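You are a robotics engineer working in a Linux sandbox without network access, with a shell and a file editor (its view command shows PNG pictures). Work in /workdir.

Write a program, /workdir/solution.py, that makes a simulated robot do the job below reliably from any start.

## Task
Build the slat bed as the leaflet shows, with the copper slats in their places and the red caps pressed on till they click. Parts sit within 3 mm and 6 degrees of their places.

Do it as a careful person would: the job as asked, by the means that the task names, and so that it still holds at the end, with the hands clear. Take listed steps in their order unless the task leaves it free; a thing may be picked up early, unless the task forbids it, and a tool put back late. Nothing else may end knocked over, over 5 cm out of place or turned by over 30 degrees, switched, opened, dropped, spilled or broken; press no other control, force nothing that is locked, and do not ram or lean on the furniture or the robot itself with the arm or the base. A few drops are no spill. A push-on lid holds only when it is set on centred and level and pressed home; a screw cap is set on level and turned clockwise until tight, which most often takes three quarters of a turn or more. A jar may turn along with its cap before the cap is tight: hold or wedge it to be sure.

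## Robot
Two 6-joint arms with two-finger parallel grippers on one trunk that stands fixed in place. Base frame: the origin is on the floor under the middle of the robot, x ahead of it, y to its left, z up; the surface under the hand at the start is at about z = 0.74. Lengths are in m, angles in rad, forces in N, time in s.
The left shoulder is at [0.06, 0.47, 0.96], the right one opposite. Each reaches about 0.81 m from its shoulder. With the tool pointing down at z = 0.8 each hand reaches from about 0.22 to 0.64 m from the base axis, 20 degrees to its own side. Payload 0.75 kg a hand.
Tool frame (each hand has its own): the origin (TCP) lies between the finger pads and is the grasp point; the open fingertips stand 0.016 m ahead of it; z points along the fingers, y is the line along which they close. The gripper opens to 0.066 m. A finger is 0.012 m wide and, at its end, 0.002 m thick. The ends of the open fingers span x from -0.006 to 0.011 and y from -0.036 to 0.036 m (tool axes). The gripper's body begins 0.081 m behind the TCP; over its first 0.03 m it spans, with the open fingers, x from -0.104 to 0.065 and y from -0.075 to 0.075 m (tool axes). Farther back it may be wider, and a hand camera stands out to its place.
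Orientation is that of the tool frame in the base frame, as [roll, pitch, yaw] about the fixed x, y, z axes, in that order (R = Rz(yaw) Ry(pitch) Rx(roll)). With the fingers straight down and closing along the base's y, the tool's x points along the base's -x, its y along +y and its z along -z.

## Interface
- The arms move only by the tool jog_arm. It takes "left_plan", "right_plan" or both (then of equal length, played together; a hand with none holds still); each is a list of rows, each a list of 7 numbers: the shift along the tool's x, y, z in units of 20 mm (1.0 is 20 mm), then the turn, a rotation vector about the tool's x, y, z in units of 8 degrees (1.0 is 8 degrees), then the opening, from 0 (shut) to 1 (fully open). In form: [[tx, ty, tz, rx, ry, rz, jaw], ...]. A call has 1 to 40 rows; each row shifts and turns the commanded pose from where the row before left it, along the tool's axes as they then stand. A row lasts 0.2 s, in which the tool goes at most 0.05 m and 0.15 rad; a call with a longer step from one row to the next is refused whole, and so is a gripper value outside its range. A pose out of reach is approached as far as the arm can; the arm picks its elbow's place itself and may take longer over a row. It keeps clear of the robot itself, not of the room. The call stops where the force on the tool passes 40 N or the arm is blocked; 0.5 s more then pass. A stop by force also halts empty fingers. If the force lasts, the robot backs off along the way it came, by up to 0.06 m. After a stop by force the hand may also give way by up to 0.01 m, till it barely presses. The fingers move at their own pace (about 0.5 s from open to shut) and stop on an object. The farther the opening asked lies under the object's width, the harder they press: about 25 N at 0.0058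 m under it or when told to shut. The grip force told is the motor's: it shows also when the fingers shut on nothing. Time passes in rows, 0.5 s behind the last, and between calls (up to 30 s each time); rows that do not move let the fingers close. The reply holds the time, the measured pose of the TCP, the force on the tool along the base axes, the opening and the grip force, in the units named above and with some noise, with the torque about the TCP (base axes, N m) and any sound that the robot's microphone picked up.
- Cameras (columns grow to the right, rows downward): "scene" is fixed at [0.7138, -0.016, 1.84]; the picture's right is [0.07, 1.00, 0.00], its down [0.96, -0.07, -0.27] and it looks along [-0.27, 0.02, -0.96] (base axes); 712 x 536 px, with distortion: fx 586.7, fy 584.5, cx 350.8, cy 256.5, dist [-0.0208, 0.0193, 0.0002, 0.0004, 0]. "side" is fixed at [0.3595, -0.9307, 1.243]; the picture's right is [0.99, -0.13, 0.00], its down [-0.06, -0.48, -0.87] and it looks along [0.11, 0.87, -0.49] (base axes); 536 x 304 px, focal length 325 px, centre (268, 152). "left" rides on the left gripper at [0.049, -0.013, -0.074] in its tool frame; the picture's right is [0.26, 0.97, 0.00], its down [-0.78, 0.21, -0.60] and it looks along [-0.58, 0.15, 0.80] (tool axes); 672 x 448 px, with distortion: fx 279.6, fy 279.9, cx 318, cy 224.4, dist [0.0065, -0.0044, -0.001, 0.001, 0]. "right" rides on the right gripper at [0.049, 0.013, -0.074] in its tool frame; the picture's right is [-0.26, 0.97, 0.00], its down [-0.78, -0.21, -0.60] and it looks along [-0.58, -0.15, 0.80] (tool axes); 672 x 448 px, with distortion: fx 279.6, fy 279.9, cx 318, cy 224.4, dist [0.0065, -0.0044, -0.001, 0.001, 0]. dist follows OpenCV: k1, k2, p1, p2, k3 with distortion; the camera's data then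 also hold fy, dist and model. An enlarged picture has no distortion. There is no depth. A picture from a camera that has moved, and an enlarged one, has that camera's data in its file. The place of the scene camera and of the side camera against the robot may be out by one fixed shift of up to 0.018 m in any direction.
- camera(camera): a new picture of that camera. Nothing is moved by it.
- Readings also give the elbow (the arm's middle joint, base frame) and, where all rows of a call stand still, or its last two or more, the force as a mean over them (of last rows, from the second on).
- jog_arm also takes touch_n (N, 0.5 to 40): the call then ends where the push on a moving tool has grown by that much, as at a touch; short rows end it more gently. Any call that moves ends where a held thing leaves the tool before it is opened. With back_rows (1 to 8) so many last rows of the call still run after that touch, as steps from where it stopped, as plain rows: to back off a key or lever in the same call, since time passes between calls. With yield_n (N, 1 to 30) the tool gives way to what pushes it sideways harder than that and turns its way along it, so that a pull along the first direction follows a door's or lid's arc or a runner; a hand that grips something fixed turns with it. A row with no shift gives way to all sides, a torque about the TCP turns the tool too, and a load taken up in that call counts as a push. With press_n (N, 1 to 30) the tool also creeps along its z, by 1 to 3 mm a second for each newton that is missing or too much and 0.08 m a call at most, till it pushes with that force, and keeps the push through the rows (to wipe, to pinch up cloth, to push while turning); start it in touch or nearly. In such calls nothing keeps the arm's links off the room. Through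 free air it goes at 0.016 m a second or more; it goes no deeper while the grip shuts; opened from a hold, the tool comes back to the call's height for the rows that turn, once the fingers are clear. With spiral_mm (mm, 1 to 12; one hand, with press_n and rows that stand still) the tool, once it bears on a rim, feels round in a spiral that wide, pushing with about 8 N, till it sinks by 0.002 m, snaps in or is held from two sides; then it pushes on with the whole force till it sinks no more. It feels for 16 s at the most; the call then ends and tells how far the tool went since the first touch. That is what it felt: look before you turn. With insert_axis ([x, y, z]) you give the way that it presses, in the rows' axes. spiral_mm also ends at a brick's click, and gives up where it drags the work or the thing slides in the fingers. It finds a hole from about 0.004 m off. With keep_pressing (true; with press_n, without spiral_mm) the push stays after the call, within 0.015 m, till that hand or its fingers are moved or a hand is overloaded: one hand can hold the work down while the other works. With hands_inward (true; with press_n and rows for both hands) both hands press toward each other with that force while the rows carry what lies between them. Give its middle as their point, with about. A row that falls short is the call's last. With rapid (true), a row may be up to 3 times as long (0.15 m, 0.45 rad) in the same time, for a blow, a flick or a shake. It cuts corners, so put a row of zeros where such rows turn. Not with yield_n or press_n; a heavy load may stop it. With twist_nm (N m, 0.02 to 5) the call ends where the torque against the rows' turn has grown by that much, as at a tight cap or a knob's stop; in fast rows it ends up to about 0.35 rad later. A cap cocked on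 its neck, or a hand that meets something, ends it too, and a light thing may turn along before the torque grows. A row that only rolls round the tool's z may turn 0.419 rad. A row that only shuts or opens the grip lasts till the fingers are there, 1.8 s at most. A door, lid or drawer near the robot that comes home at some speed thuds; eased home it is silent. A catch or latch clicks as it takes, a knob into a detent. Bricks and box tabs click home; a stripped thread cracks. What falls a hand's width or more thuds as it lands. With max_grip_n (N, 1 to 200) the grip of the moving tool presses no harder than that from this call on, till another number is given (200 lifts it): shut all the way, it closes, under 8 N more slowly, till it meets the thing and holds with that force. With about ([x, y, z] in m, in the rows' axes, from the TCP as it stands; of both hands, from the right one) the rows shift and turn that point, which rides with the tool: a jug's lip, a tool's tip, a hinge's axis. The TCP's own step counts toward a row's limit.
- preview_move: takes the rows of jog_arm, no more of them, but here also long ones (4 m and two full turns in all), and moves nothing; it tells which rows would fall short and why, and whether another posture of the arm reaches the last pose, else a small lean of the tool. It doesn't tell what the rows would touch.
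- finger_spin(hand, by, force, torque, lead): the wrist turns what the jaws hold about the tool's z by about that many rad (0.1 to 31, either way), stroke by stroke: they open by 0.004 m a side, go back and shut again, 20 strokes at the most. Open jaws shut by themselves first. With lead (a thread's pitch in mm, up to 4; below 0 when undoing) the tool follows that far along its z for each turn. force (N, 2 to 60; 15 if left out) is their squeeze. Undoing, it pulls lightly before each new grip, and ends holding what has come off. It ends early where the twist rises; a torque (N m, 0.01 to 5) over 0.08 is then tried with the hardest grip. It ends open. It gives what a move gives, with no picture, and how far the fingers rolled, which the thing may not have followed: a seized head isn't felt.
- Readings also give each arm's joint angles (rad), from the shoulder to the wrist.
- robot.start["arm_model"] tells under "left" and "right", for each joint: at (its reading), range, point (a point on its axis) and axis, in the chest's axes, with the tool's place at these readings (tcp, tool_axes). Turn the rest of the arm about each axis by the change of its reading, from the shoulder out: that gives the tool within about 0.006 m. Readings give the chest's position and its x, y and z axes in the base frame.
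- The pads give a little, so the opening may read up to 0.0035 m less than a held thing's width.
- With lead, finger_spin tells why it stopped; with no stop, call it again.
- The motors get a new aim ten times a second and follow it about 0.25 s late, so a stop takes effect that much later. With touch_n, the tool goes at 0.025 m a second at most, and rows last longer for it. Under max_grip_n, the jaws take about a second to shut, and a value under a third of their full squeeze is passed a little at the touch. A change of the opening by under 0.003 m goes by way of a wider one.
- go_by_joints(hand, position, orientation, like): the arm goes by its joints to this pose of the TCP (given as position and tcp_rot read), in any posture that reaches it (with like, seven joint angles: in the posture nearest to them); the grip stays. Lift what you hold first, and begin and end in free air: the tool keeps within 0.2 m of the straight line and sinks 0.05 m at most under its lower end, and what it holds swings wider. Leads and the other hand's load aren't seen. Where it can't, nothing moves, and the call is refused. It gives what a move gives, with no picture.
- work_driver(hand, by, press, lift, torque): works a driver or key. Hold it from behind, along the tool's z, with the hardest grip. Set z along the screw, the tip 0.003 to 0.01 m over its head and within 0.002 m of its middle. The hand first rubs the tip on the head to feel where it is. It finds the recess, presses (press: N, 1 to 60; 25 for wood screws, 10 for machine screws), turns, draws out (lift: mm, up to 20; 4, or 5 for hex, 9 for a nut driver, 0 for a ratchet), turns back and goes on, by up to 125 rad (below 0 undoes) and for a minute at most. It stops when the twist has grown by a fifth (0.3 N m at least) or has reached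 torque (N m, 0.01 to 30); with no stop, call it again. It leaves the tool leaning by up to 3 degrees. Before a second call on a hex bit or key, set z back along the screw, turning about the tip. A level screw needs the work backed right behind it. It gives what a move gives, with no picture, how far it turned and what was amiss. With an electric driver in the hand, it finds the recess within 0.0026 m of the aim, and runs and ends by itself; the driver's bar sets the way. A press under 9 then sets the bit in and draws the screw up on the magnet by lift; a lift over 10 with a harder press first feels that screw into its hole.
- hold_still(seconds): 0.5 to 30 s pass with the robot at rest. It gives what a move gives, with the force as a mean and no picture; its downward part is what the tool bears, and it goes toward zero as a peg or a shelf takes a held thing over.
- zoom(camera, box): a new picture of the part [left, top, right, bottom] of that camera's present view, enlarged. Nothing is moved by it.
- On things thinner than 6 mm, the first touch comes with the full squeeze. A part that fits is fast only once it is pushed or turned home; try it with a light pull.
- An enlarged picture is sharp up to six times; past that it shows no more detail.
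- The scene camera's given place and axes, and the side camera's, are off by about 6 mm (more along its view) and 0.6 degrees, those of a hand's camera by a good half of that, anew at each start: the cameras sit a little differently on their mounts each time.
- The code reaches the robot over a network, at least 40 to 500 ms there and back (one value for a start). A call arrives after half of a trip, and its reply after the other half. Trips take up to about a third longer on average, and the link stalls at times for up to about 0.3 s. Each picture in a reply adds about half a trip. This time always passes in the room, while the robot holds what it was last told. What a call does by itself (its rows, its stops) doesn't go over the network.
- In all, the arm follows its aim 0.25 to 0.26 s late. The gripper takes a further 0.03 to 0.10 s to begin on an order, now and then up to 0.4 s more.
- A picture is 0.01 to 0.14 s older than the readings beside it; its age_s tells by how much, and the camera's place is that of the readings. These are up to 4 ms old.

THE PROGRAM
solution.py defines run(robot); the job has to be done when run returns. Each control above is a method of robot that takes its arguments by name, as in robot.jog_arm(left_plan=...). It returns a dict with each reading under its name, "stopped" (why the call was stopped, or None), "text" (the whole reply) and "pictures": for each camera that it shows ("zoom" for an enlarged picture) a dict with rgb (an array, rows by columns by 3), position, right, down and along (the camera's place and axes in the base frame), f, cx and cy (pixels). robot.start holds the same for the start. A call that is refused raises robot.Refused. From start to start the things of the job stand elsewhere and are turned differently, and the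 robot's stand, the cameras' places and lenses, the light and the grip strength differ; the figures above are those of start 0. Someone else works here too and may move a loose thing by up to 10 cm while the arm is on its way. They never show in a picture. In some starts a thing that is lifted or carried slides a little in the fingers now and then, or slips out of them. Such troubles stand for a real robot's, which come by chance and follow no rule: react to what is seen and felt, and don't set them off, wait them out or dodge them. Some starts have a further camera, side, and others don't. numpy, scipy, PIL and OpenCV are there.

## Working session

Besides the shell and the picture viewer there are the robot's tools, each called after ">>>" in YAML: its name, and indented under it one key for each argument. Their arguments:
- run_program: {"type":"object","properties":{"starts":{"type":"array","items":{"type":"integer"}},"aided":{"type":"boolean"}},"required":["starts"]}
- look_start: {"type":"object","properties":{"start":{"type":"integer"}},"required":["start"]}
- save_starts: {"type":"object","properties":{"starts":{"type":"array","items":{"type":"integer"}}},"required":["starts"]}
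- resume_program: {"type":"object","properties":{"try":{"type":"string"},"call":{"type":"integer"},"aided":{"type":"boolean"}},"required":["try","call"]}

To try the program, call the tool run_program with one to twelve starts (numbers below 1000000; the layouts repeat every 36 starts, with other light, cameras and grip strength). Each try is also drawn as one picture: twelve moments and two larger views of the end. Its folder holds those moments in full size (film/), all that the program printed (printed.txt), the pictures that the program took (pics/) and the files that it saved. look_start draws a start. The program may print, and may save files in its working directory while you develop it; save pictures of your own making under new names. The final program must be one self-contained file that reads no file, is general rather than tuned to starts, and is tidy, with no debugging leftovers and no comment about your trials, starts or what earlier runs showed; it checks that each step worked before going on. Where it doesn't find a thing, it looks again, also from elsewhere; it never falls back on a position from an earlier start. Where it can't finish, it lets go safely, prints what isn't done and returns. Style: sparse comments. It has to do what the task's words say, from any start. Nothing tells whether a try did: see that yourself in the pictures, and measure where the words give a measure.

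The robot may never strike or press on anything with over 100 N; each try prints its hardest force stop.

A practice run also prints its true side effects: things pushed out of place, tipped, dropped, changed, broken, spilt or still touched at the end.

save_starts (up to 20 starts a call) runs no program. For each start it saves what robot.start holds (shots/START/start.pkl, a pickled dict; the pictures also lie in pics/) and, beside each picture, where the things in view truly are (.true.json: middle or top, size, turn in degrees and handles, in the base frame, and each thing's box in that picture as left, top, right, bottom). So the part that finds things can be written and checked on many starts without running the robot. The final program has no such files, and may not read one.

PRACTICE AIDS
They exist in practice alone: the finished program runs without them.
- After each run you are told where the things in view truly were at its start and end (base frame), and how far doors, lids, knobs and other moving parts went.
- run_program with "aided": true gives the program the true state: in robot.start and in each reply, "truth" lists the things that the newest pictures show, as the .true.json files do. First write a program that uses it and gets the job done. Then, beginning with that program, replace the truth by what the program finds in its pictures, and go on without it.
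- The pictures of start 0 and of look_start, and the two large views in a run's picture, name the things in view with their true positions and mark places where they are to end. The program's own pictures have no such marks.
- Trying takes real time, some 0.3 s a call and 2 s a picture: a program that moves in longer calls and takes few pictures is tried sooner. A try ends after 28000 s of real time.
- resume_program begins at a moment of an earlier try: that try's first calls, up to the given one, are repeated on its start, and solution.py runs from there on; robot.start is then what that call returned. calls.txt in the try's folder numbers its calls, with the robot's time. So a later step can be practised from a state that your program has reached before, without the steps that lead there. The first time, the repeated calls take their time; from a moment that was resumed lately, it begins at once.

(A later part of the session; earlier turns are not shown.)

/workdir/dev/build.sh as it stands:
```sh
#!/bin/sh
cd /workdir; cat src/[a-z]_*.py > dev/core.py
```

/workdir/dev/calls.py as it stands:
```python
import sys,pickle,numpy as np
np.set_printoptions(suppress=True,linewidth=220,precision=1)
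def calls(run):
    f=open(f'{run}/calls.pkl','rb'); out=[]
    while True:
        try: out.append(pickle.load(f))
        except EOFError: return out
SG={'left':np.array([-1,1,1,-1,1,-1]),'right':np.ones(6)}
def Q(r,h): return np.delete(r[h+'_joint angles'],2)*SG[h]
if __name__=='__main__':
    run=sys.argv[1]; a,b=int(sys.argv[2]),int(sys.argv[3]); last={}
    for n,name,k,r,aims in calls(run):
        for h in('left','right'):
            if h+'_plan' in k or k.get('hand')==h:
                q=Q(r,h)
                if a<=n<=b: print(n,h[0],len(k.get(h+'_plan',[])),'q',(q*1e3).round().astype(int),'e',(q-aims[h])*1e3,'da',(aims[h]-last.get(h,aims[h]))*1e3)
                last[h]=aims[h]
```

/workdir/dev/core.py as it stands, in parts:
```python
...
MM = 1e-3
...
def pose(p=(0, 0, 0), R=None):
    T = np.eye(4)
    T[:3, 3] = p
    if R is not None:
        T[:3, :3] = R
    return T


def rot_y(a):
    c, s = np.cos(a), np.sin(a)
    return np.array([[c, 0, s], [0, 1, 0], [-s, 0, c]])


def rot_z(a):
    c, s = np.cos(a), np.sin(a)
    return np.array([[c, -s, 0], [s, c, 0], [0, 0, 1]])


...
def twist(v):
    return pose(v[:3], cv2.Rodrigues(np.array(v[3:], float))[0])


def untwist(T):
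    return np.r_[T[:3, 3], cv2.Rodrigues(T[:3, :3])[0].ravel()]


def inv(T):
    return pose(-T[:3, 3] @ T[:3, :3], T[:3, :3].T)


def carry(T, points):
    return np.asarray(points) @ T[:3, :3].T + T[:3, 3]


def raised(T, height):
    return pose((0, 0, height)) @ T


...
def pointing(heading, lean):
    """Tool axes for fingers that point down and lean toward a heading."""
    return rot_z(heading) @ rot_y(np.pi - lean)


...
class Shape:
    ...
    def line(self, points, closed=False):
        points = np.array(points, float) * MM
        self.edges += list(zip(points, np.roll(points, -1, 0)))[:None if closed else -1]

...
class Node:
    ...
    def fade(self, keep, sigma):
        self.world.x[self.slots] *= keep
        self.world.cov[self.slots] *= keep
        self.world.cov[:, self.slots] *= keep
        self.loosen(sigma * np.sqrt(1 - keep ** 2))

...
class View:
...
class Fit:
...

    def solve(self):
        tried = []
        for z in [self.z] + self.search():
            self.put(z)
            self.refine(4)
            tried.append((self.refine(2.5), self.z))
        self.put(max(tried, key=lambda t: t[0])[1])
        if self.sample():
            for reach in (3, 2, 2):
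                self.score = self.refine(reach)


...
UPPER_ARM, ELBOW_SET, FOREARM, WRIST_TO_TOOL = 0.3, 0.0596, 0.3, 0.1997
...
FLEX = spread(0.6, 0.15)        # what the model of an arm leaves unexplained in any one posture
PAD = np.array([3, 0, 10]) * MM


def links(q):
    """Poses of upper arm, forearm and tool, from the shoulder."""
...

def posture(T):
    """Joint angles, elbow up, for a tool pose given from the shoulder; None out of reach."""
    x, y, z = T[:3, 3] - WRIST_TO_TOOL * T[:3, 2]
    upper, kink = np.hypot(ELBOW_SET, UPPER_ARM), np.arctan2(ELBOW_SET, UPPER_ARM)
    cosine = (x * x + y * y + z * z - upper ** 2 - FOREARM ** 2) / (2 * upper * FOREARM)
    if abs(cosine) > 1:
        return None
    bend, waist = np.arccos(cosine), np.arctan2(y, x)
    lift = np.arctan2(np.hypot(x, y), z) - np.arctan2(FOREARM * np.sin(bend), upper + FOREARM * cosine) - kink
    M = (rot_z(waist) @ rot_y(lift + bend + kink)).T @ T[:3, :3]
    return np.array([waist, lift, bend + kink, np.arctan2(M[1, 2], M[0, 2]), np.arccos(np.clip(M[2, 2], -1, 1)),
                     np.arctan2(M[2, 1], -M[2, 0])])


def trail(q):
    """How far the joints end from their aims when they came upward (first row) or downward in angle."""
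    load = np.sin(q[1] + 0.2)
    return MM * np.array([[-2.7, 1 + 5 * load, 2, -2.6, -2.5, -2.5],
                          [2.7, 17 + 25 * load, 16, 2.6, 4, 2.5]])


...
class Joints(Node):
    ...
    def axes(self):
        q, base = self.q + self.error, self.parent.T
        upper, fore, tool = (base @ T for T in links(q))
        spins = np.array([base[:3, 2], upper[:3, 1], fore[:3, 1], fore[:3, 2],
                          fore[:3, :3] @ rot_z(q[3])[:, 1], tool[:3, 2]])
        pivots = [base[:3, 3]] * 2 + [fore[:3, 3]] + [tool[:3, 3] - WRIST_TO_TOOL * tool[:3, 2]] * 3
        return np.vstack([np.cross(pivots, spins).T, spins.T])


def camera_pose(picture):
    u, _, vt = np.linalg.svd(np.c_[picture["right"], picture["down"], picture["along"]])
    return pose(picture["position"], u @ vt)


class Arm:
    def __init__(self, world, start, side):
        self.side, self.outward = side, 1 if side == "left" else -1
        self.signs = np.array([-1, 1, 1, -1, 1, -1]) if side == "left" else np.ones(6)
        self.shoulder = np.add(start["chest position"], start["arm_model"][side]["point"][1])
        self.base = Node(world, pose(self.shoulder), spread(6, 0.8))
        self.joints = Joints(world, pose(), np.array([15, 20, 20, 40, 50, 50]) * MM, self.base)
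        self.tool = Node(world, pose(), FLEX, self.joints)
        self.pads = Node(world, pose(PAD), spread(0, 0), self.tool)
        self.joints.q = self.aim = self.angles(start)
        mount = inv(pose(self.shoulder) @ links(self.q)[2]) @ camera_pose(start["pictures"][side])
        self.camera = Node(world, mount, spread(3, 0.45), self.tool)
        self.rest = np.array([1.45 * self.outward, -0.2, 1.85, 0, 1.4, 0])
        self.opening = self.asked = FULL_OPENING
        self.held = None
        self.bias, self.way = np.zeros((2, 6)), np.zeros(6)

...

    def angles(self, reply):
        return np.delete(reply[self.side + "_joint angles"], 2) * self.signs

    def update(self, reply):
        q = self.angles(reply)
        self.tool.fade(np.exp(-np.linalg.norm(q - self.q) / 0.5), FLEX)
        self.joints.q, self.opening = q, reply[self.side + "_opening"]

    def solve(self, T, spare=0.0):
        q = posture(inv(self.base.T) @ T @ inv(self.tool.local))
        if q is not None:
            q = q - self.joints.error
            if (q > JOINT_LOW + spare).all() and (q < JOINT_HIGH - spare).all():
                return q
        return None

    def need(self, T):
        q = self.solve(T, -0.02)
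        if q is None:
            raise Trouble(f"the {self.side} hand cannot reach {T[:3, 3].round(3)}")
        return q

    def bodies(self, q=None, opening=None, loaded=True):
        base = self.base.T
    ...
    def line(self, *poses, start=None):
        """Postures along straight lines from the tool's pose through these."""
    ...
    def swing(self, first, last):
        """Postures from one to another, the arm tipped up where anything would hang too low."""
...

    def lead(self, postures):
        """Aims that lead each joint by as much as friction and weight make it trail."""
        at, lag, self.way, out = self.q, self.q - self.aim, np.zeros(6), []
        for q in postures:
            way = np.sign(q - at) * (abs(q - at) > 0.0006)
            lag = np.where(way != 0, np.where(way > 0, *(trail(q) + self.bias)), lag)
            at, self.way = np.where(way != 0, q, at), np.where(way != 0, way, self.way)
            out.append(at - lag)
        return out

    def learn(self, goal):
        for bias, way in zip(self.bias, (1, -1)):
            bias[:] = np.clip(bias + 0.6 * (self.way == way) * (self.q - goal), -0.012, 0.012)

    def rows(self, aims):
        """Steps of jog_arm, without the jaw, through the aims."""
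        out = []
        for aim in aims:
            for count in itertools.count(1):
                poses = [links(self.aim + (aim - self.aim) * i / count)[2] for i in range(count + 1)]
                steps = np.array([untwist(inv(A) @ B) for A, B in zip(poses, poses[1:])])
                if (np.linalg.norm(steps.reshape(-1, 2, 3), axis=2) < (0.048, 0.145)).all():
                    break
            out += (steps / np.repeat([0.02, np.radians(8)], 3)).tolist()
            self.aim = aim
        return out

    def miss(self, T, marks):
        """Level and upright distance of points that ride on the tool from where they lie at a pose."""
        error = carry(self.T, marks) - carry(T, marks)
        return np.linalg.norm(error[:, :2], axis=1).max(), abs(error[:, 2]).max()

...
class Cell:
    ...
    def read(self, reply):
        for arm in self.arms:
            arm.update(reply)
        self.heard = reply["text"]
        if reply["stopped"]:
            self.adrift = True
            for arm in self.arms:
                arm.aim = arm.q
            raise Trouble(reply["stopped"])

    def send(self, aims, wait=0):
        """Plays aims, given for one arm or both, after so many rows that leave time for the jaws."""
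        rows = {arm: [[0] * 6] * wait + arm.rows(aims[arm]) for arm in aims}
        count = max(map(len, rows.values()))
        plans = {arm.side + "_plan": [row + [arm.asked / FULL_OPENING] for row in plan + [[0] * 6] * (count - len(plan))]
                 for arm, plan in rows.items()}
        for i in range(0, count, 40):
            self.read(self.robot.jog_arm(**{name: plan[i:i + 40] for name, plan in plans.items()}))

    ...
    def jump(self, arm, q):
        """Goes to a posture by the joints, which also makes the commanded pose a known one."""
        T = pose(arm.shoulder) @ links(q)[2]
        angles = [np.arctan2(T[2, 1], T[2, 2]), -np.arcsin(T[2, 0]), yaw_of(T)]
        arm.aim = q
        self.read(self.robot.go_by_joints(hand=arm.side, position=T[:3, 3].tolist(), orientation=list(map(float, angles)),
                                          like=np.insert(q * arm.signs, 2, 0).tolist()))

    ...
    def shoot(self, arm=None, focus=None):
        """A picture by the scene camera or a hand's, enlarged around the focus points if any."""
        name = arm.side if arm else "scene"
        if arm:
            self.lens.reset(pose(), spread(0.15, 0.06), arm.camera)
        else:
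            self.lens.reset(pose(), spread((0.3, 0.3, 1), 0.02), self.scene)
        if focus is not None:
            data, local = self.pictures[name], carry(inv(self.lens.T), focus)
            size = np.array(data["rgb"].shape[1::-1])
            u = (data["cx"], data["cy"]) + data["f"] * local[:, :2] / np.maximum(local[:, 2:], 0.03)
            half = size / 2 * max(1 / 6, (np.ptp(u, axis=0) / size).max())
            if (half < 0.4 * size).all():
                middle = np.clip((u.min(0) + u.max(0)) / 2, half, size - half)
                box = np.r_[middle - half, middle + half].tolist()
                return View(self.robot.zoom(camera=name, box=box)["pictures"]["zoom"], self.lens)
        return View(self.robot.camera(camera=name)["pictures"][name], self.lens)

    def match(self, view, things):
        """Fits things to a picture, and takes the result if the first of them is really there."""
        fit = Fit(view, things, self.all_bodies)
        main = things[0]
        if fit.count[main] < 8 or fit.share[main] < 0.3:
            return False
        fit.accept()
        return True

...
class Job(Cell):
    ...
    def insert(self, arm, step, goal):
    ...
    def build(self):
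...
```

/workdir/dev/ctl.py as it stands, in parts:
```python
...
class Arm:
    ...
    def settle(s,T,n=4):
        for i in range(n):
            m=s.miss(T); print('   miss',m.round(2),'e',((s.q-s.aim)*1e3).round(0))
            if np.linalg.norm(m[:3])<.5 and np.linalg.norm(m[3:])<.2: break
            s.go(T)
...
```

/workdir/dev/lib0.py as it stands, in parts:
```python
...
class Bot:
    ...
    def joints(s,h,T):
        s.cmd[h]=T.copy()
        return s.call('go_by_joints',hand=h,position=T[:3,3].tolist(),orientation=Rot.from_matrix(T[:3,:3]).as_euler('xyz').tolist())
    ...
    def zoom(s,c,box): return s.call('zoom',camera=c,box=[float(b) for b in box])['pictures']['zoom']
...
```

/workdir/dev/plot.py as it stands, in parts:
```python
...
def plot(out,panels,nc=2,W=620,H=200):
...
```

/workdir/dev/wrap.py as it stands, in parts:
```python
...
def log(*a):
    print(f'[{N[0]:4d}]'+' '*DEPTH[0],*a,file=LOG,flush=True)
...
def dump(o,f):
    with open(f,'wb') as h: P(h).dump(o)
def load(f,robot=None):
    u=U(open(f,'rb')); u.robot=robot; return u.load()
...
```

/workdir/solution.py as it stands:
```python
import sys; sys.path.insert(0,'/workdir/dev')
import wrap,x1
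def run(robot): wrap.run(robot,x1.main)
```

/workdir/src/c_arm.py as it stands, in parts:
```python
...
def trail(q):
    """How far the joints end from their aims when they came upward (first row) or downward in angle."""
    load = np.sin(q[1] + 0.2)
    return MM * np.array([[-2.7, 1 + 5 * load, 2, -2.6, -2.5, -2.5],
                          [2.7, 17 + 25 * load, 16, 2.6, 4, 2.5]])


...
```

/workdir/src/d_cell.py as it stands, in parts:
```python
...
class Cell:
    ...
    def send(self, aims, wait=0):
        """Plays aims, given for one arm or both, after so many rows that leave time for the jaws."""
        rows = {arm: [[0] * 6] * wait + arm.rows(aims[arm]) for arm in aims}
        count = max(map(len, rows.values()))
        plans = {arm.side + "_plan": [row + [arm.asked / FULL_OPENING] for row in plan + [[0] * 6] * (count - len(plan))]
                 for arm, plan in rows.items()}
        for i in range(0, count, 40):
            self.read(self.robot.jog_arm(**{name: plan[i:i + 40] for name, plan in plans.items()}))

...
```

View /workdir/v/a.png

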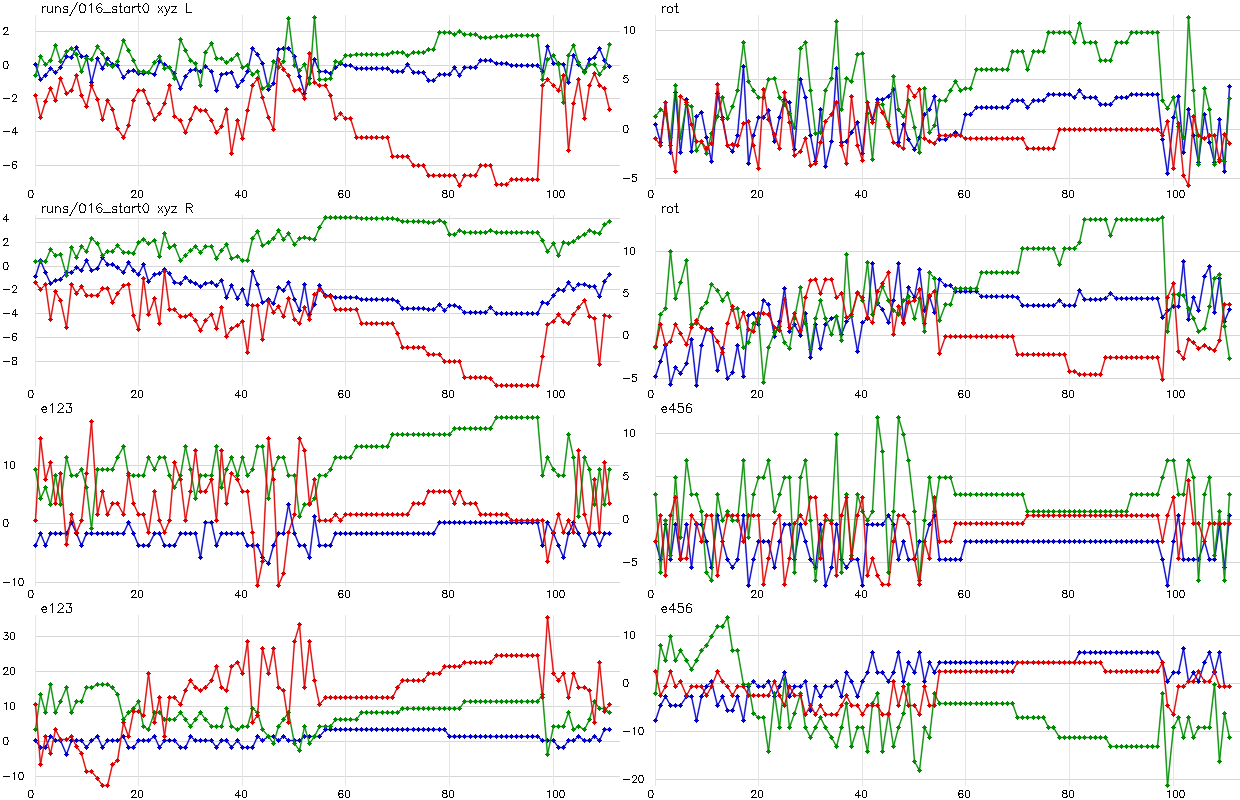

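```bash
cd /workdir; python3 - <<'EOF'
import sys,json,glob; sys.path.insert(0,'/workdir/dev')
from calls import *; from core import *
np.set_printoptions(precision=2)
c=calls('/workdir/runs/016_start0')
sh=np.array([.06,.47,.96])
for n,name,k,r,a in c[60:100:2]+c[8:20]:
    q=Q(r,'left'); T=links(q)[2]; rp=r['left_tcp_rot']
    R=rot_z(rp[2])@rot_y(rp[1])@twist([0,0,0,rp[0],0,0])[:3,:3]
    print(n,(q*1e3).round().astype(int),np.array(r['left_position'])*1e3,(r['left_position']-T[:3,3]-sh)*1e3,untwist(pose(R=T[:3,:3].T@R))[3:]*1e3,np.array(r['left_elbow'])*1e3, (r['left_elbow']-links(q)[1][:3,3]-sh)*1e3)
allq=np.array([Q(r,h) for n,name,k,r,a in calls('/workdir/runs/015_start0')+calls('/workdir/runs/014_start0') for h in('left','right') if h+'_position' in r])
g=2*np.pi/4096
print(abs(np.exp(2j*np.pi*allq/g).mean(0)),np.angle(np.exp(2j*np.pi*allq/g).mean(0)))
EOF
```

```text
61 [-351  846  880   -2 1419 -300] [586.1 277.8 868.1] [ 0.55  0.66 -0.1 ] [-1.47 -2.84 -2.1 ] [ 308.2  379.1 1115.1] [ 0.2  -0.09  0.82]
63 [-349  848  880   -2 1417 -298] [585.9 277.9 866.9] [-0.24 -0.22 -0.18] [-1.48  0.16 -0.1 ] [ 308.2  379.1 1115.1] [-0.27 -0.48  1.35]
65 [-349  848  881    0 1417 -298] [585.6 278.1 866.3] [-0.44 -0.48 -0.49] [-0.3   0.79 -0.4 ] [ 309.   377.3 1115.5] [ 0.53 -2.28  1.75]
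67 [-349  850  881    0 1417 -298] [585.5 278.3 865.9] [-0.36 -0.34  0.23] [ 0.3  -1.12 -2.4 ] [ 310.   384.  1114.7] [1.24 4.52 1.48]
69 [-349  850  881    0 1417 -298] [585.6 278.5 865.6] [-0.26 -0.14 -0.07] [ 0.3   0.88 -2.4 ] [ 310.   384.  1114.7] [1.24 4.52 1.48]
71 [-349  850  881    0 1417 -298] [585.7 278.5 865.1] [-0.16 -0.14 -0.57] [ 0.3   0.88 -2.4 ] [ 310.   384.  1114.7] [1.24 4.52 1.48]
73 [-349  852  881    0 1417 -298] [585.6 278.7 864.8] [-0.08 -0.01  0.25] [ 0.89 -1.03 -2.4 ] [ 310.   384.  1114.7] [0.95 4.63 2.01]
75 [-349  852  881    0 1417 -298] [585.6 278.8 864.4] [-0.08  0.09 -0.15] [ 0.88  0.96 -0.4 ] [ 310.   384.  1114.7] [0.95 4.63 2.01]
77 [-349  852  883    0 1415 -297] [585.6 278.9 863.9] [ 0.01  0.16 -0.06] [-1.12  0.96 -1.39] [ 310.   384.  1114.7] [0.95 4.63 2.01]
79 [-349  852  883    0 1415 -297] [585.3 279.2 863.5] [-0.29  0.46 -0.46] [-1.12  0.96 -1.39] [ 306.6  380.7 1114.2] [-2.45  1.33  1.51]
81 [-349  852  885    0 1415 -297] [585.2 279.3 863.2] [ 0.08  0.39 -0.17] [-0.53 -0.95 -1.4 ] [ 306.6  380.7 1114.2] [-2.45  1.33  1.51]
83 [-347  852  885    0 1415 -297] [585.3 279.5 863.2] [-0.21 -0.46 -0.17] [-0.55 -0.95  0.6 ] [ 306.6  380.7 1114.2] [-2.63  0.83  1.51]
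85 [-347  853  883    0 1415 -297] [585.5 279.5 863.2] [-0.38 -0.32 -0.2 ] [-0.84  0.    0.61] [ 308.2  378.8 1111.1] [-1.17 -1.02 -1.32]
87 [-347  853  883    0 1415 -297] [585.6 279.6 863.2] [-0.28 -0.22 -0.2 ] [-0.84  0.    0.61] [ 307.5  381.3 1109. ] [-1.87  1.48 -3.42]
89 [-347  853  883    0 1415 -297] [585.9 279.6 863.2] [ 0.02 -0.22 -0.2 ] [-0.83  0.01 -1.39] [ 307.5  381.3 1109. ] [-1.87  1.48 -3.42]
91 [-347  853  881    0 1415 -297] [586.  279.6 863.2] [-0.35 -0.05 -0.79] [-1.41  1.92 -1.39] [ 307.5  381.3 1109. ] [-1.87  1.48 -3.42]
93 [-347  855  881    0 1415 -297] [586.1 279.6 863.1] [-0.07 -0.12  0.23] [-0.83  0.01 -1.39] [ 310.   381.5 1114. ] [0.34 1.78 2.11]
95 [-347  855  881    0 1415 -297] [586.2 279.7 863. ] [ 0.03 -0.02  0.13] [-0.83  0.01 -1.39] [ 310.   381.5 1114. ] [0.34 1.78 2.11]
97 [-347  855  880    0 1417 -297] [586.2 279.7 863. ] [ 0.17 -0.07 -0.16] [-0.53 -0.95 -1.4 ] [ 310.   381.5 1114. ] [0.34 1.78 2.11]
99 [-347  855  880    0 1417 -297] [586.1 279.7 862.9] [ 0.07 -0.07 -0.26] [-0.53 -0.95 -1.4 ] [ 310.   381.5 1114. ] [0.34 1.78 2.11]
9 [-349  840  888   -2 1412 -302] [586.1 278.  869.3] [ 0.19 -0.2   0.11] [-0.77 -2.07  0.91] [ 309.6  380.  1115.4] [ 2.29 -0.01 -0.46]
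10 [-349  848  876    2 1421 -302] [586.8 279.3 868.4] [0.22 0.5  0.13] [-0.69 -0.67  0.29] [ 311.2  378.8 1111.4] [ 2.73 -0.78 -2.35]
11 [-347  845  881   -3 1417 -297] [586.2 278.  868.3] [-0.28 -0.98 -0.17] [ 1.17 -0.22 -0.95] [ 311.2  378.8 1111.4] [ 2.98 -1.44 -3.14]
12 [-349  845  878    2 1417 -298] [586.7 278.3 869.2] [-0.43 -0.3  -0.16] [ 0.83  0.1  -0.71] [ 310.5  378.8 1115.2] [ 2.46 -0.94  0.66]
13 [-351  846  880    2 1415 -300] [586.3 277.5 867.6] [-0.27 -0.11 -0.6 ] [0.12 1.15 1.28] [ 306.6  378.1 1114.1] [-1.4  -1.09 -0.18]
14 [-349  843  888    0 1408 -297] [586.5 278.3 867.5] [-0.04 -0.1  -0.01] [ 0.83 -0.52 -1.41] [ 306.6  380.4 1114.8] [-1.15  0.55 -0.27]
15 [-349  836  897   -3 1407 -297] [585.1 278.7 868.5] [ 0.07  0.39 -0.26] [ 0.29 -1.35 -0.91] [ 307.2  379.8 1119.6] [ 0.48 -0.42  2.69]
16 [-349  846  881    3 1417 -304] [586.2 278.9 867.6] [-0.22 -0.17 -0.31] [-0.04  0.59  0.13] [ 309.   375.7 1113.9] [ 0.82 -3.99 -0.38]
17 [-349  846  885    0 1414 -300] [586.3 278.6 867. ] [ 0.45 -0.05  0.28] [-0.58 -1.25 -2.41] [ 305.2  380.6 1114.8] [-2.98  0.91  0.52]
18 [-349  846  881   -2 1415 -297] [586.4 277.9 868. ] [-0.05 -0.11  0.09] [-0.18 -0.97 -1.1 ] [ 305.2  380.6 1114.8] [-2.98  0.91  0.52]
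19 [-349  846  883   -3 1414 -297] [585.8 277.3 867.1] [-0.31 -0.62 -0.21] [ 1.17 -0.22 -0.94] [ 309.3  378.9 1115.7] [ 1.12 -0.79  1.42]
20 [-349  848  883   -2 1414 -297] [585.5 278.2 865.7] [-0.5   0.03 -0.49] [-1.49 -0.84  0.91] [ 309.3  378.9 1115.7] [ 0.83 -0.68  1.95]
[0.08 0.07 0.05 0.15 0.09 0.12] [ 0.56 -1.78  1.94  1.06  0.41 -1.34]
```

```bash
cd /workdir
python3 - <<'EOF'
p='/workdir/src/c_arm.py'; s=open(p).read()
s=s.replace("""PAD = np.array([3, 0, 10]) * MM
""","""PAD = np.array([3, 0, 10]) * MM
ROW = np.repeat([0.02, np.radians(8)], 3)
SLIGHT = np.array([0.6, 1.5, 1.5, 1.5, 1.5, 1.5]) * MM      # joint moves that are not worth making
""")
s=s.replace("""def posture(T):""","""def joint_axes(q, base):
    \"\"\"Twists of the tool (velocity at the world's origin, spin) per turn of each joint.\"\"\"
    upper, fore, tool = (base @ T for T in links(q))
    spins = np.array([base[:3, 2], upper[:3, 1], fore[:3, 1], fore[:3, 2],
                      fore[:3, :3] @ rot_z(q[3])[:, 1], tool[:3, 2]])
    pivots = [base[:3, 3]] * 2 + [fore[:3, 3]] + [tool[:3, 3] - WRIST_TO_TOOL * tool[:3, 2]] * 3
    return np.vstack([np.cross(pivots, spins).T, spins.T])


def posture(T):""")
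a=s.index("        q, base = self.q + self.error, self.parent.T"); b=s.index("def camera_pose")
s=s[:a]+"        return joint_axes(self.q + self.error, self.parent.T)\n\n\n"+s[b:]
s=s.replace("""        self.joints.q = self.aim = self.angles(start)
""","""        self.joints.q = self.angles(start)
        self.aim_at(self.q)
""")
s=s.replace("self.bias, self.way = np.zeros((2, 6)), np.zeros(6)","self.bias, self.way = np.zeros(6), np.zeros(6)")
a=s.index("    def angles(self, reply):"); b=s.index("    def solve(self")
s=s[:a]+'''    def angles(self, reply):
        """The coarse joint readings, made to agree with the finer reading of the tool's position."""
        q = np.delete(reply[self.side + "_joint angles"], 2) * self.signs
        at = links(q)[2][:3, 3]
        return q + np.linalg.pinv(joint_axes(q, pose(-at))[:3]) @ (reply[self.side + "_position"] - self.shoulder - at)

    def stand_at(self, q):
        self.tool.fade(np.exp(-np.linalg.norm(q - self.q) / 0.5), FLEX)
        self.joints.q = q

    def update(self, reply):
        self.stand_at(self.angles(reply))
        self.opening = reply[self.side + "_opening"]

    def update_by(self, picture):
        q = posture(pose(-self.shoulder) @ camera_pose(picture) @ inv(self.camera.nominal))
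        if q is not None and abs(q - self.q).max() < 0.1:
            self.stand_at(q)

    def aim_at(self, q):
        self.aim, self.command = q, links(q)[2]

'''+s[b:]
a=s.index("    def lead(self"); b=s.index("    def miss(self")
s=s[:a]+'''    def lead(self, postures):
        """Aims that lead each joint by as much as friction and weight make it trail."""
        at, lag, self.way, out = self.q, self.q - self.aim, np.zeros(6), []
        for q in postures:
            way = np.sign(q - at) * (abs(q - at) > SLIGHT)
            lag = np.where(way != 0, np.where(way > 0, *trail(q)) + self.bias, lag)
            self.way = np.where(way != 0, way, self.way)
            at = np.where((way != 0) | ((q - at) * self.way > 0), q, at)
            out.append(at - lag)
        return out

    def learn(self, goal):
        self.bias = np.clip(self.bias + GAIN * (self.way != 0) * (self.q - goal), -0.025, 0.025)

    def rows(self, aims):
        """Steps of jog_arm, without the jaw, through the aims. The robot takes them to two decimals."""
        out = []
        for aim in aims:
            for count in itertools.count(1):
                poses = [links(self.aim + (aim - self.aim) * i / count)[2] for i in range(count + 1)]
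                steps = np.array([untwist(inv(A) @ B) for A, B in zip(poses, poses[1:])])
                if (np.linalg.norm(steps.reshape(-1, 2, 3), axis=2) < (0.048, 0.145)).all():
                    break
            for T in poses[1:]:
                row = (untwist(inv(self.command) @ T) / ROW).round(2)
                self.command = self.command @ twist(row * ROW)
                out.append(row.tolist())
            self.aim = aim
        return out

'''+s[b:]
s=s.replace("SLIGHT =","GAIN = 0.8\nSLIGHT =")
open(p,'w').write(s)
p='/workdir/src/d_cell.py'; s=open(p).read()
s=s.replace("                arm.aim = arm.q\n","                arm.aim_at(arm.q)\n").replace("        arm.aim = q\n","        arm.aim_at(q)\n")
s=s.replace("count = max(map(len, rows.values()))","count = max(map(len, rows.values())) + settle").replace("def send(self, aims, wait=0):","def send(self, aims, wait=0, settle=2):")
a=s.index("        if focus is not None:\n            data"); b=s.index("    def match(")
s=s[:a]+'''        picture = None
        if focus is not None:
            data, local = self.pictures[name], carry(inv(self.lens.T), focus)
            size = np.array(data["rgb"].shape[1::-1])
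            u = (data["cx"], data["cy"]) + data["f"] * local[:, :2] / np.maximum(local[:, 2:], 0.03)
            half = size / 2 * max(1 / 6, (np.ptp(u, axis=0) / size).max())
            if (half < 0.4 * size).all():
                middle = np.clip((u.min(0) + u.max(0)) / 2, half, size - half)
                box = np.r_[middle - half, middle + half].tolist()
                picture = self.robot.zoom(camera=name, box=box)["pictures"]["zoom"]
        picture = picture or self.robot.camera(camera=name)["pictures"][name]
        if arm:
            arm.update_by(picture)
        return View(picture, self.lens)

'''+s[b:]
open(p,'w').write(s)
EOF
sh dev/build.sh
cat > dev/x1.py <<'EOF'
from wrap import *
def main(job):
    L,R=job.arms; rng=np.random.default_rng(int(job.robot.start['left_position'][0]*1e4))
    for a in job.arms: job.jump(a,a.rest)
    out=[]
    def go(T,via=None,settle=3):
        P={a:a.line(*([via[a]] if via else []),T[a]) for a in job.arms}; q0={a:a.q for a in job.arms}
        job.send({a:a.lead(P[a]) for a in job.arms},settle=settle)
        rec=[(q0[a],a.q,a.aim,P[a][-1],a.way.copy(),a.bias.copy()) for a in job.arms]
        for a in job.arms: a.learn(P[a][-1])
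        return rec
    for rep in range(24):
        G={}; reach,lean=[(.45,0),(.53,10),(.57,10),(.62,20),(.67,35),(.5,-15)][rep%6]
        for a in job.arms:
            b=-rng.uniform(.1,.45)*a.outward; G[a]=pose(a.shoulder+(reach*np.cos(b),reach*np.sin(b),-0.09),pointing(b+(rng.uniform(-.5,.5) if lean>10 or lean<0 else rng.uniform(-1.5,1.5)),np.radians(lean)))
            if a.solve(G[a],.02) is None: G[a]=pose(G[a][:3,3],pointing(b,np.radians(lean)))
            a.bias*=0
        H=lambda h:{a:raised(G[a],h*MM) for a in job.arms}
        job.send({a:a.lead(a.swing(a.q,a.need(raised(G[a],.05)))) for a in job.arms})
        mode=rep//6%2
        recs=[go(H(14))]
        if mode==0: recs+=[go(H(3)),go(H(3)),go(H(3)),go(H(3)),go(H(-2))]
        else: recs+=[go(H(9)),go(H(6)),go(H(4)),go(H(2)),go(H(-2))]
        out.append((reach,lean,mode,recs))
    pickle.dump(out,open('x1.pkl','wb')); job.things=[]
EOF
cat > dev/t22.py <<'EOF'
import sys,pickle; sys.path.insert(0,'/workdir/dev')
from core import *; from plot import plot
np.set_printoptions(suppress=True,linewidth=220,precision=1)
def err(q,g):
    A,B=links(q)[2],links(g)[2]; d=rot_z(-g[0])@(A-B)[:3,3]; w=rot_z(-g[0])@B[:3,:3]@untwist(inv(B)@A)[3:]
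    return np.r_[d,w]*1e3
out=sum((pickle.load(open(r+'/x1.pkl','rb')) for r in sys.argv[1:]),[])
for mode in sorted({o[2] for o in out}):
    X=np.array([[[err(r[i][1],r[i][3]) for r in o[3]] for i in(0,1)] for o in out if o[2]==mode]); X=X.reshape(-1,*X.shape[2:])
    for k in range(X.shape[1]): print(mode,k,'mean',X[:,k].mean(0),'sd',X[:,k].std(0),'level p50,p90',np.percentile(np.hypot(*X[:,k,:2].T),(50,90,100)))
R=[r[i] for o in out for r in o[3] for i in(0,1)]; q0,q,aim,g,way,b=(np.array([r[k] for r in R]) for k in range(6))
P=[]
for j in range(6):
    x=q[:,1] if j<2 else q[:,1]+q[:,2]; m=(q-q0)[:,j]
    P.append((f'J{j+1}',[(x[k],(q-aim)[k,j]*1e3) for k in (m>.002,m<-.002) if k.any()]))
    print(j+1,[(k.sum(),'%.1f %.1f'%(((q-aim)[k,j]*1e3).mean(),((q-aim)[k,j]*1e3).std())) for k in (m>.002,m<-.002) if k.any()])
plot('v/a.png',P,H=260)
EOF
```

```text
(no output)
```

>>> run_program:
  starts: [0,3]

```text
start 0: the program ran to its end; ended at 333 s after 170 calls; force stops 0; side effects: none; picture: runs/017_start0/film.png
truly, at the start (base frame, m): slat frame middle [0.448, -0.006, 0.773], turned -144.0 degrees; slag pan middle [0.537, -0.407, 0.755], turned 0.0 degrees; slat comb middle [0.485, -0.217, 0.768], turned 0.0 degrees; slat comb middle [0.485, -0.247, 0.768], turned 0.0 degrees; steel slat middle [0.477, 0.333, 0.769], turned -1.0 degrees; steel slat middle [0.477, 0.307, 0.769], turned -1.0 degrees; copper slat middle [0.479, 0.437, 0.769], turned -1.0 degrees; steel slat middle [0.476, 0.281, 0.769], turned -1.0 degrees; copper slat middle [0.479, 0.411, 0.769], turned -1.0 degrees; copper slat middle [0.478, 0.385, 0.769], turned -1.0 degrees; steel slat middle [0.476, 0.255, 0.769], turned -1.0 degrees; copper slat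 middle [0.478, 0.359, 0.769], turned -1.0 degrees; steel slat middle [0.476, 0.229, 0.769], turned -1.0 degrees; steel slat middle [0.475, 0.203, 0.769], turned -1.0 degrees; fence middle [0.485, -0.29, 0.763], turned 0.0 degrees; fence middle [0.485, -0.335, 0.763], turned 0.0 degrees
truly, at the end (base frame, m): slat frame middle [0.448, -0.006, 0.773], turned -144.0 degrees; slag pan middle [0.537, -0.407, 0.755], turned 0.0 degrees; slat comb middle [0.485, -0.217, 0.768], turned 0.0 degrees; slat comb middle [0.485, -0.247, 0.768], turned 0.0 degrees; steel slat middle [0.477, 0.333, 0.769], turned -1.0 degrees; steel slat middle [0.477, 0.307, 0.769], turned -1.0 degrees; copper slat middle [0.479, 0.437, 0.769], turned -1.0 degrees; steel slat middle [0.476, 0.281, 0.769], turned -1.0 degrees; copper slat middle [0.479, 0.411, 0.769], turned -1.0 degrees; copper slat middle [0.478, 0.385, 0.769], turned -1.0 degrees; steel slat middle [0.476, 0.255, 0.769], turned -1.0 degrees; copper slat middle [0.478, 0.359, 0.769], turned -1.0 degrees; steel slat middle [0.476, 0.229, 0.769], turned -1.0 degrees; steel slat middle [0.475, 0.203, 0.769], turned -1.0 degrees; fence middle [0.485, -0.29, 0.763], turned 0.0 degrees; fence middle [0.485, -0.335, 0.763], turned 0.0 degrees
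calls 170 sim 333s real 219s todo 19

start 3: the program ran to its end; ended at 390 s after 170 calls; force stops 0; side effects: none; picture: runs/017_start3/film.png
truly, at the start (base frame, m): slat frame middle [0.482, -0.073, 0.773], turned -174.0 degrees; slag pan middle [0.538, -0.503, 0.755], turned 1.0 degrees; slat comb middle [0.484, -0.313, 0.768], turned 1.0 degrees; slat comb middle [0.485, -0.343, 0.768], turned 1.0 degrees; steel slat middle [0.501, 0.227, 0.769], turned 3.0 degrees; steel slat middle [0.502, 0.201, 0.769], turned 3.0 degrees; copper slat middle [0.495, 0.331, 0.769], turned 3.0 degrees; steel slat middle [0.503, 0.175, 0.769], turned 3.0 degrees; copper slat middle [0.496, 0.305, 0.769], turned 3.0 degrees; copper slat middle [0.498, 0.279, 0.769], turned 3.0 degrees; steel slat middle [0.505, 0.149, 0.769], turned 3.0 degrees; copper slat middle [0.499, 0.253, 0.769], turned 3.0 degrees; steel slat middle [0.506, 0.123, 0.769], turned 3.0 degrees; steel slat middle [0.508, 0.097, 0.769], turned 3.0 degrees; fence middle [0.485, -0.386, 0.763], turned 1.0 degrees; fence middle [0.486, -0.431, 0.763], turned 1.0 degrees
truly, at the end (base frame, m): slat frame middle [0.482, -0.073, 0.773], turned -174.0 degrees; slag pan middle [0.538, -0.503, 0.755], turned 1.0 degrees; slat comb middle [0.484, -0.313, 0.768], turned 1.0 degrees; slat comb middle [0.485, -0.343, 0.768], turned 1.0 degrees; steel slat middle [0.501, 0.227, 0.769], turned 3.0 degrees; steel slat middle [0.502, 0.201, 0.769], turned 3.0 degrees; copper slat middle [0.495, 0.331, 0.769], turned 3.0 degrees; steel slat middle [0.503, 0.175, 0.769], turned 3.0 degrees; copper slat middle [0.496, 0.305, 0.769], turned 3.0 degrees; copper slat middle [0.498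, 0.279, 0.769], turned 3.0 degrees; steel slat middle [0.505, 0.149, 0.769], turned 3.0 degrees; copper slat middle [0.499, 0.253, 0.769], turned 3.0 degrees; steel slat middle [0.506, 0.123, 0.769], turned 3.0 degrees; steel slat middle [0.508, 0.097, 0.769], turned 3.0 degrees; fence middle [0.485, -0.386, 0.763], turned 1.0 degrees; fence middle [0.486, -0.431, 0.763], turned 1.0 degrees
calls 170 sim 390s real 252s todo 19
```

```bash
cd /workdir; python3 dev/t22.py runs/017_start*
```

```text
0 0 mean [-0.1 -0.  -1.3 -0.1  2.   0.2] sd [0.7 0.9 1.3 2.2 3.1 3. ] level p50,p90 [1.  1.7 2.8]
0 1 mean [-0.  -0.  -0.4  0.1  1.7  0.1] sd [0.6 1.  1.3 2.3 3.5 3.1] level p50,p90 [0.9 1.6 2.8]
0 2 mean [ 0.1  0.  -0.1 -0.1 -0.5  0.3] sd [0.8 0.9 1.3 2.5 4.5 2.8] level p50,p90 [1.  2.1 2.4]
0 3 mean [ 0.  -0.2  0.2 -0.1 -0.3 -1.3] sd [1.1 0.8 1.7 3.  4.6 3.1] level p50,p90 [1.1 2.2 3.2]
0 4 mean [ 0.   0.   0.2  0.  -0.6 -0. ] sd [1.  0.7 1.3 2.1 4.2 2.7] level p50,p90 [0.9 1.8 3. ]
0 5 mean [ 0.   0.  -0.4 -0.3 -0.7  0.7] sd [1.1 0.7 1.5 3.  3.5 2.9] level p50,p90 [1.  2.  3.5]
1 0 mean [ 0.2  0.1 -1.1  0.6  2.  -0.3] sd [0.7 0.9 1.1 1.8 4.  2.4] level p50,p90 [1.  1.7 2.9]
1 1 mean [-0.4 -0.1 -1.1 -0.   1.8  0.4] sd [0.7 1.  1.5 2.2 3.7 2.4] level p50,p90 [0.9 2.  3.2]
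1 2 mean [ 0.1  0.1  0.1 -0.2 -0.2  0.8] sd [0.9 1.  1.6 2.4 3.5 3.5] level p50,p90 [0.8 2.1 3.7]
1 3 mean [-0.2 -0.1 -0.4  0.2  0.5 -0.3] sd [0.9 0.9 1.4 2.2 3.9 3. ] level p50,p90 [0.9 2.3 3.2]
1 4 mean [-0.1  0.1 -0.1 -0.4  0.4 -0.4] sd [1.  0.8 1.7 2.3 4.5 2.8] level p50,p90 [0.9 1.8 2.6]
1 5 mean [-0.1 -0.1 -0.1  0.3 -0.1 -0.1] sd [1.  0.8 1.4 2.6 3.6 3. ] level p50,p90 [1.  1.9 2.9]
1 [(np.int64(117), '-1.7 1.5'), (np.int64(118), '1.4 1.4')]
2 [(np.int64(348), '7.9 3.0'), (np.int64(68), '37.8 6.4')]
3 [(np.int64(383), '1.7 5.6'), (np.int64(86), '12.1 5.9')]
4 [(np.int64(138), '-1.3 3.2'), (np.int64(169), '1.9 2.8')]
5 [(np.int64(69), '1.6 4.3'), (np.int64(433), '3.8 4.8')]
6 [(np.int64(215), '-1.5 3.7'), (np.int64(203), '1.3 3.7')]
```

View /workdir/v/a.png

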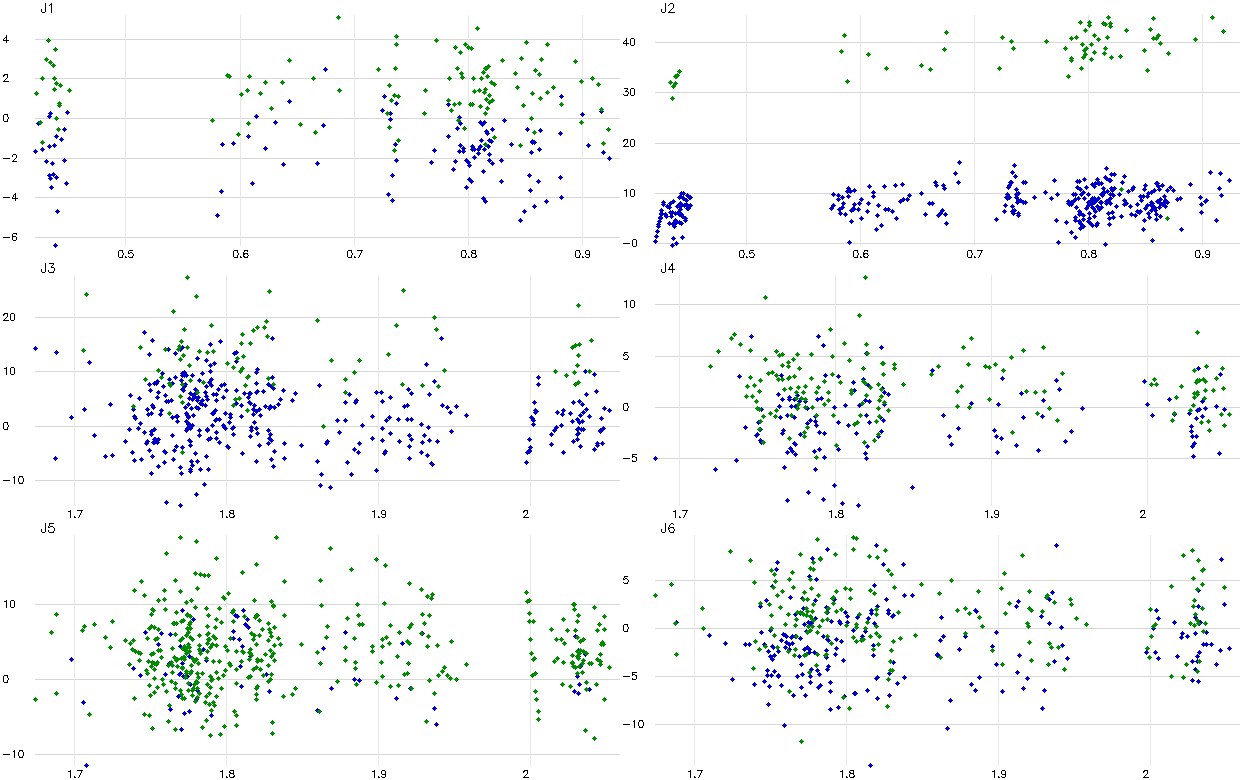

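```bash
cd /workdir; python3 - <<'EOF'
p='/workdir/src/c_arm.py'; s=open(p).read()
s=s.replace("def rows(self, aims):","def rows(self, aims, stride):").replace("< (0.048, 0.145)).all()","< (stride, min(0.145, 5 * stride))).all()")
s=s.replace("""    return MM * np.array([[-2.7, 1 + 5 * load, 2, -2.6, -2.5, -2.5],
                          [2.7, 17 + 25 * load, 16, 2.6, 4, 2.5]])""","""    return MM * np.array([[-1.8, 3 + 6 * load, 1.7, -1.7, 0.5, -1.6],
                          [1.8, 17 + 27 * load, 12.5, 1.7, 4, 1.6]])""")
open(p,'w').write(s)
p='/workdir/src/d_cell.py'; s=open(p).read()
s=s.replace("wait=0, settle=2):","wait=0, settle=2, stride=0.048):").replace("arm.rows(aims[arm])","arm.rows(aims[arm], stride)")
open(p,'w').write(s)
p='/workdir/dev/x1.py'; s=open(p).read()
s=s.replace("def go(T,via=None,settle=3):","def go(T,stride=.048,via=None,settle=2):").replace("settle=settle)","settle=settle,stride=stride)")
s=s.replace("for a in job.arms}; q0=","for a in job.arms}; P={a:p[-1:] if stride<.01 else p for a,p in P.items()}; q0=")
a=s.index("        mode=rep//6%2"); b=s.index("        out.append")
s=s[:a]+"""        mode=rep//6; st=(.0004,.0008,.0016,.00025)[mode]
        recs=[go(H(9)),go(H(6),st),go(H(4),st),go(H(2),st),go(H(-2),st)]
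"""+s[b:]
open(p,'w').write(s)
EOF
sh dev/build.sh
```

```text
(no output)
```

>>> run_program:
  starts: [0,3]

```text
start 0: the program ran to its end; ended at 649 s after 169 calls; force stops 0; side effects: none; picture: runs/018_start0/film.png
truly, at the start (base frame, m): slat frame middle [0.448, -0.006, 0.773], turned -144.0 degrees; slag pan middle [0.537, -0.407, 0.755], turned 0.0 degrees; slat comb middle [0.485, -0.217, 0.768], turned 0.0 degrees; slat comb middle [0.485, -0.247, 0.768], turned 0.0 degrees; steel slat middle [0.477, 0.333, 0.769], turned -1.0 degrees; steel slat middle [0.477, 0.307, 0.769], turned -1.0 degrees; copper slat middle [0.479, 0.437, 0.769], turned -1.0 degrees; steel slat middle [0.476, 0.281, 0.769], turned -1.0 degrees; copper slat middle [0.479, 0.411, 0.769], turned -1.0 degrees; copper slat middle [0.478, 0.385, 0.769], turned -1.0 degrees; steel slat middle [0.476, 0.255, 0.769], turned -1.0 degrees; copper slat middle [0.478, 0.359, 0.769], turned -1.0 degrees; steel slat middle [0.476, 0.229, 0.769], turned -1.0 degrees; steel slat middle [0.475, 0.203, 0.769], turned -1.0 degrees; fence middle [0.485, -0.29, 0.763], turned 0.0 degrees; fence middle [0.485, -0.335, 0.763], turned 0.0 degrees
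truly, at the end (base frame, m): slat frame middle [0.448, -0.006, 0.773], turned -144.0 degrees; slag pan middle [0.537, -0.407, 0.755], turned 0.0 degrees; slat comb middle [0.485, -0.217, 0.768], turned 0.0 degrees; slat comb middle [0.485, -0.247, 0.768], turned 0.0 degrees; steel slat middle [0.477, 0.333, 0.769], turned -1.0 degrees; steel slat middle [0.477, 0.307, 0.769], turned -1.0 degrees; copper slat middle [0.479, 0.437, 0.769], turned -1.0 degrees; steel slat middle [0.476, 0.281, 0.769], turned -1.0 degrees; copper slat middle [0.479, 0.411, 0.769], turned -1.0 degrees; copper slat middle [0.478, 0.385, 0.769], turned -1.0 degrees; steel slat middle [0.476, 0.255, 0.769], turned -1.0 degrees; copper slat middle [0.478, 0.359, 0.769], turned -1.0 degrees; steel slat middle [0.476, 0.229, 0.769], turned -1.0 degrees; steel slat middle [0.475, 0.203, 0.769], turned -1.0 degrees; fence middle [0.485, -0.29, 0.763], turned 0.0 degrees; fence middle [0.485, -0.335, 0.763], turned 0.0 degrees
calls 169 sim 649s real 441s todo 19

start 3: the program ran to its end; ended at 700 s after 162 calls; force stops 0; side effects: none; picture: runs/018_start3/film.png
truly, at the start (base frame, m): slat frame middle [0.482, -0.073, 0.773], turned -174.0 degrees; slag pan middle [0.538, -0.503, 0.755], turned 1.0 degrees; slat comb middle [0.484, -0.313, 0.768], turned 1.0 degrees; slat comb middle [0.485, -0.343, 0.768], turned 1.0 degrees; steel slat middle [0.501, 0.227, 0.769], turned 3.0 degrees; steel slat middle [0.502, 0.201, 0.769], turned 3.0 degrees; copper slat middle [0.495, 0.331, 0.769], turned 3.0 degrees; steel slat middle [0.503, 0.175, 0.769], turned 3.0 degrees; copper slat middle [0.496, 0.305, 0.769], turned 3.0 degrees; copper slat middle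 [0.498, 0.279, 0.769], turned 3.0 degrees; steel slat middle [0.505, 0.149, 0.769], turned 3.0 degrees; copper slat middle [0.499, 0.253, 0.769], turned 3.0 degrees; steel slat middle [0.506, 0.123, 0.769], turned 3.0 degrees; steel slat middle [0.508, 0.097, 0.769], turned 3.0 degrees; fence middle [0.485, -0.386, 0.763], turned 1.0 degrees; fence middle [0.486, -0.431, 0.763], turned 1.0 degrees
truly, at the end (base frame, m): slat frame middle [0.482, -0.073, 0.773], turned -174.0 degrees; slag pan middle [0.538, -0.503, 0.755], turned 1.0 degrees; slat comb middle [0.484, -0.313, 0.768], turned 1.0 degrees; slat comb middle [0.485, -0.343, 0.768], turned 1.0 degrees; steel slat middle [0.501, 0.227, 0.769], turned 3.0 degrees; steel slat middle [0.502, 0.201, 0.769], turned 3.0 degrees; copper slat middle [0.495, 0.331, 0.769], turned 3.0 degrees; steel slat middle [0.503, 0.175, 0.769], turned 3.0 degrees; copper slat middle [0.496, 0.305, 0.769], turned 3.0 degrees; copper slat middle [0.498, 0.279, 0.769], turned 3.0 degrees; steel slat middle [0.505, 0.149, 0.769], turned 3.0 degrees; copper slat middle [0.499, 0.253, 0.769], turned 3.0 degrees; steel slat middle [0.506, 0.123, 0.769], turned 3.0 degrees; steel slat middle [0.508, 0.097, 0.769], turned 3.0 degrees; fence middle [0.485, -0.386, 0.763], turned 1.0 degrees; fence middle [0.486, -0.431, 0.763], turned 1.0 degrees
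calls 162 sim 700s real 469s todo 19
```

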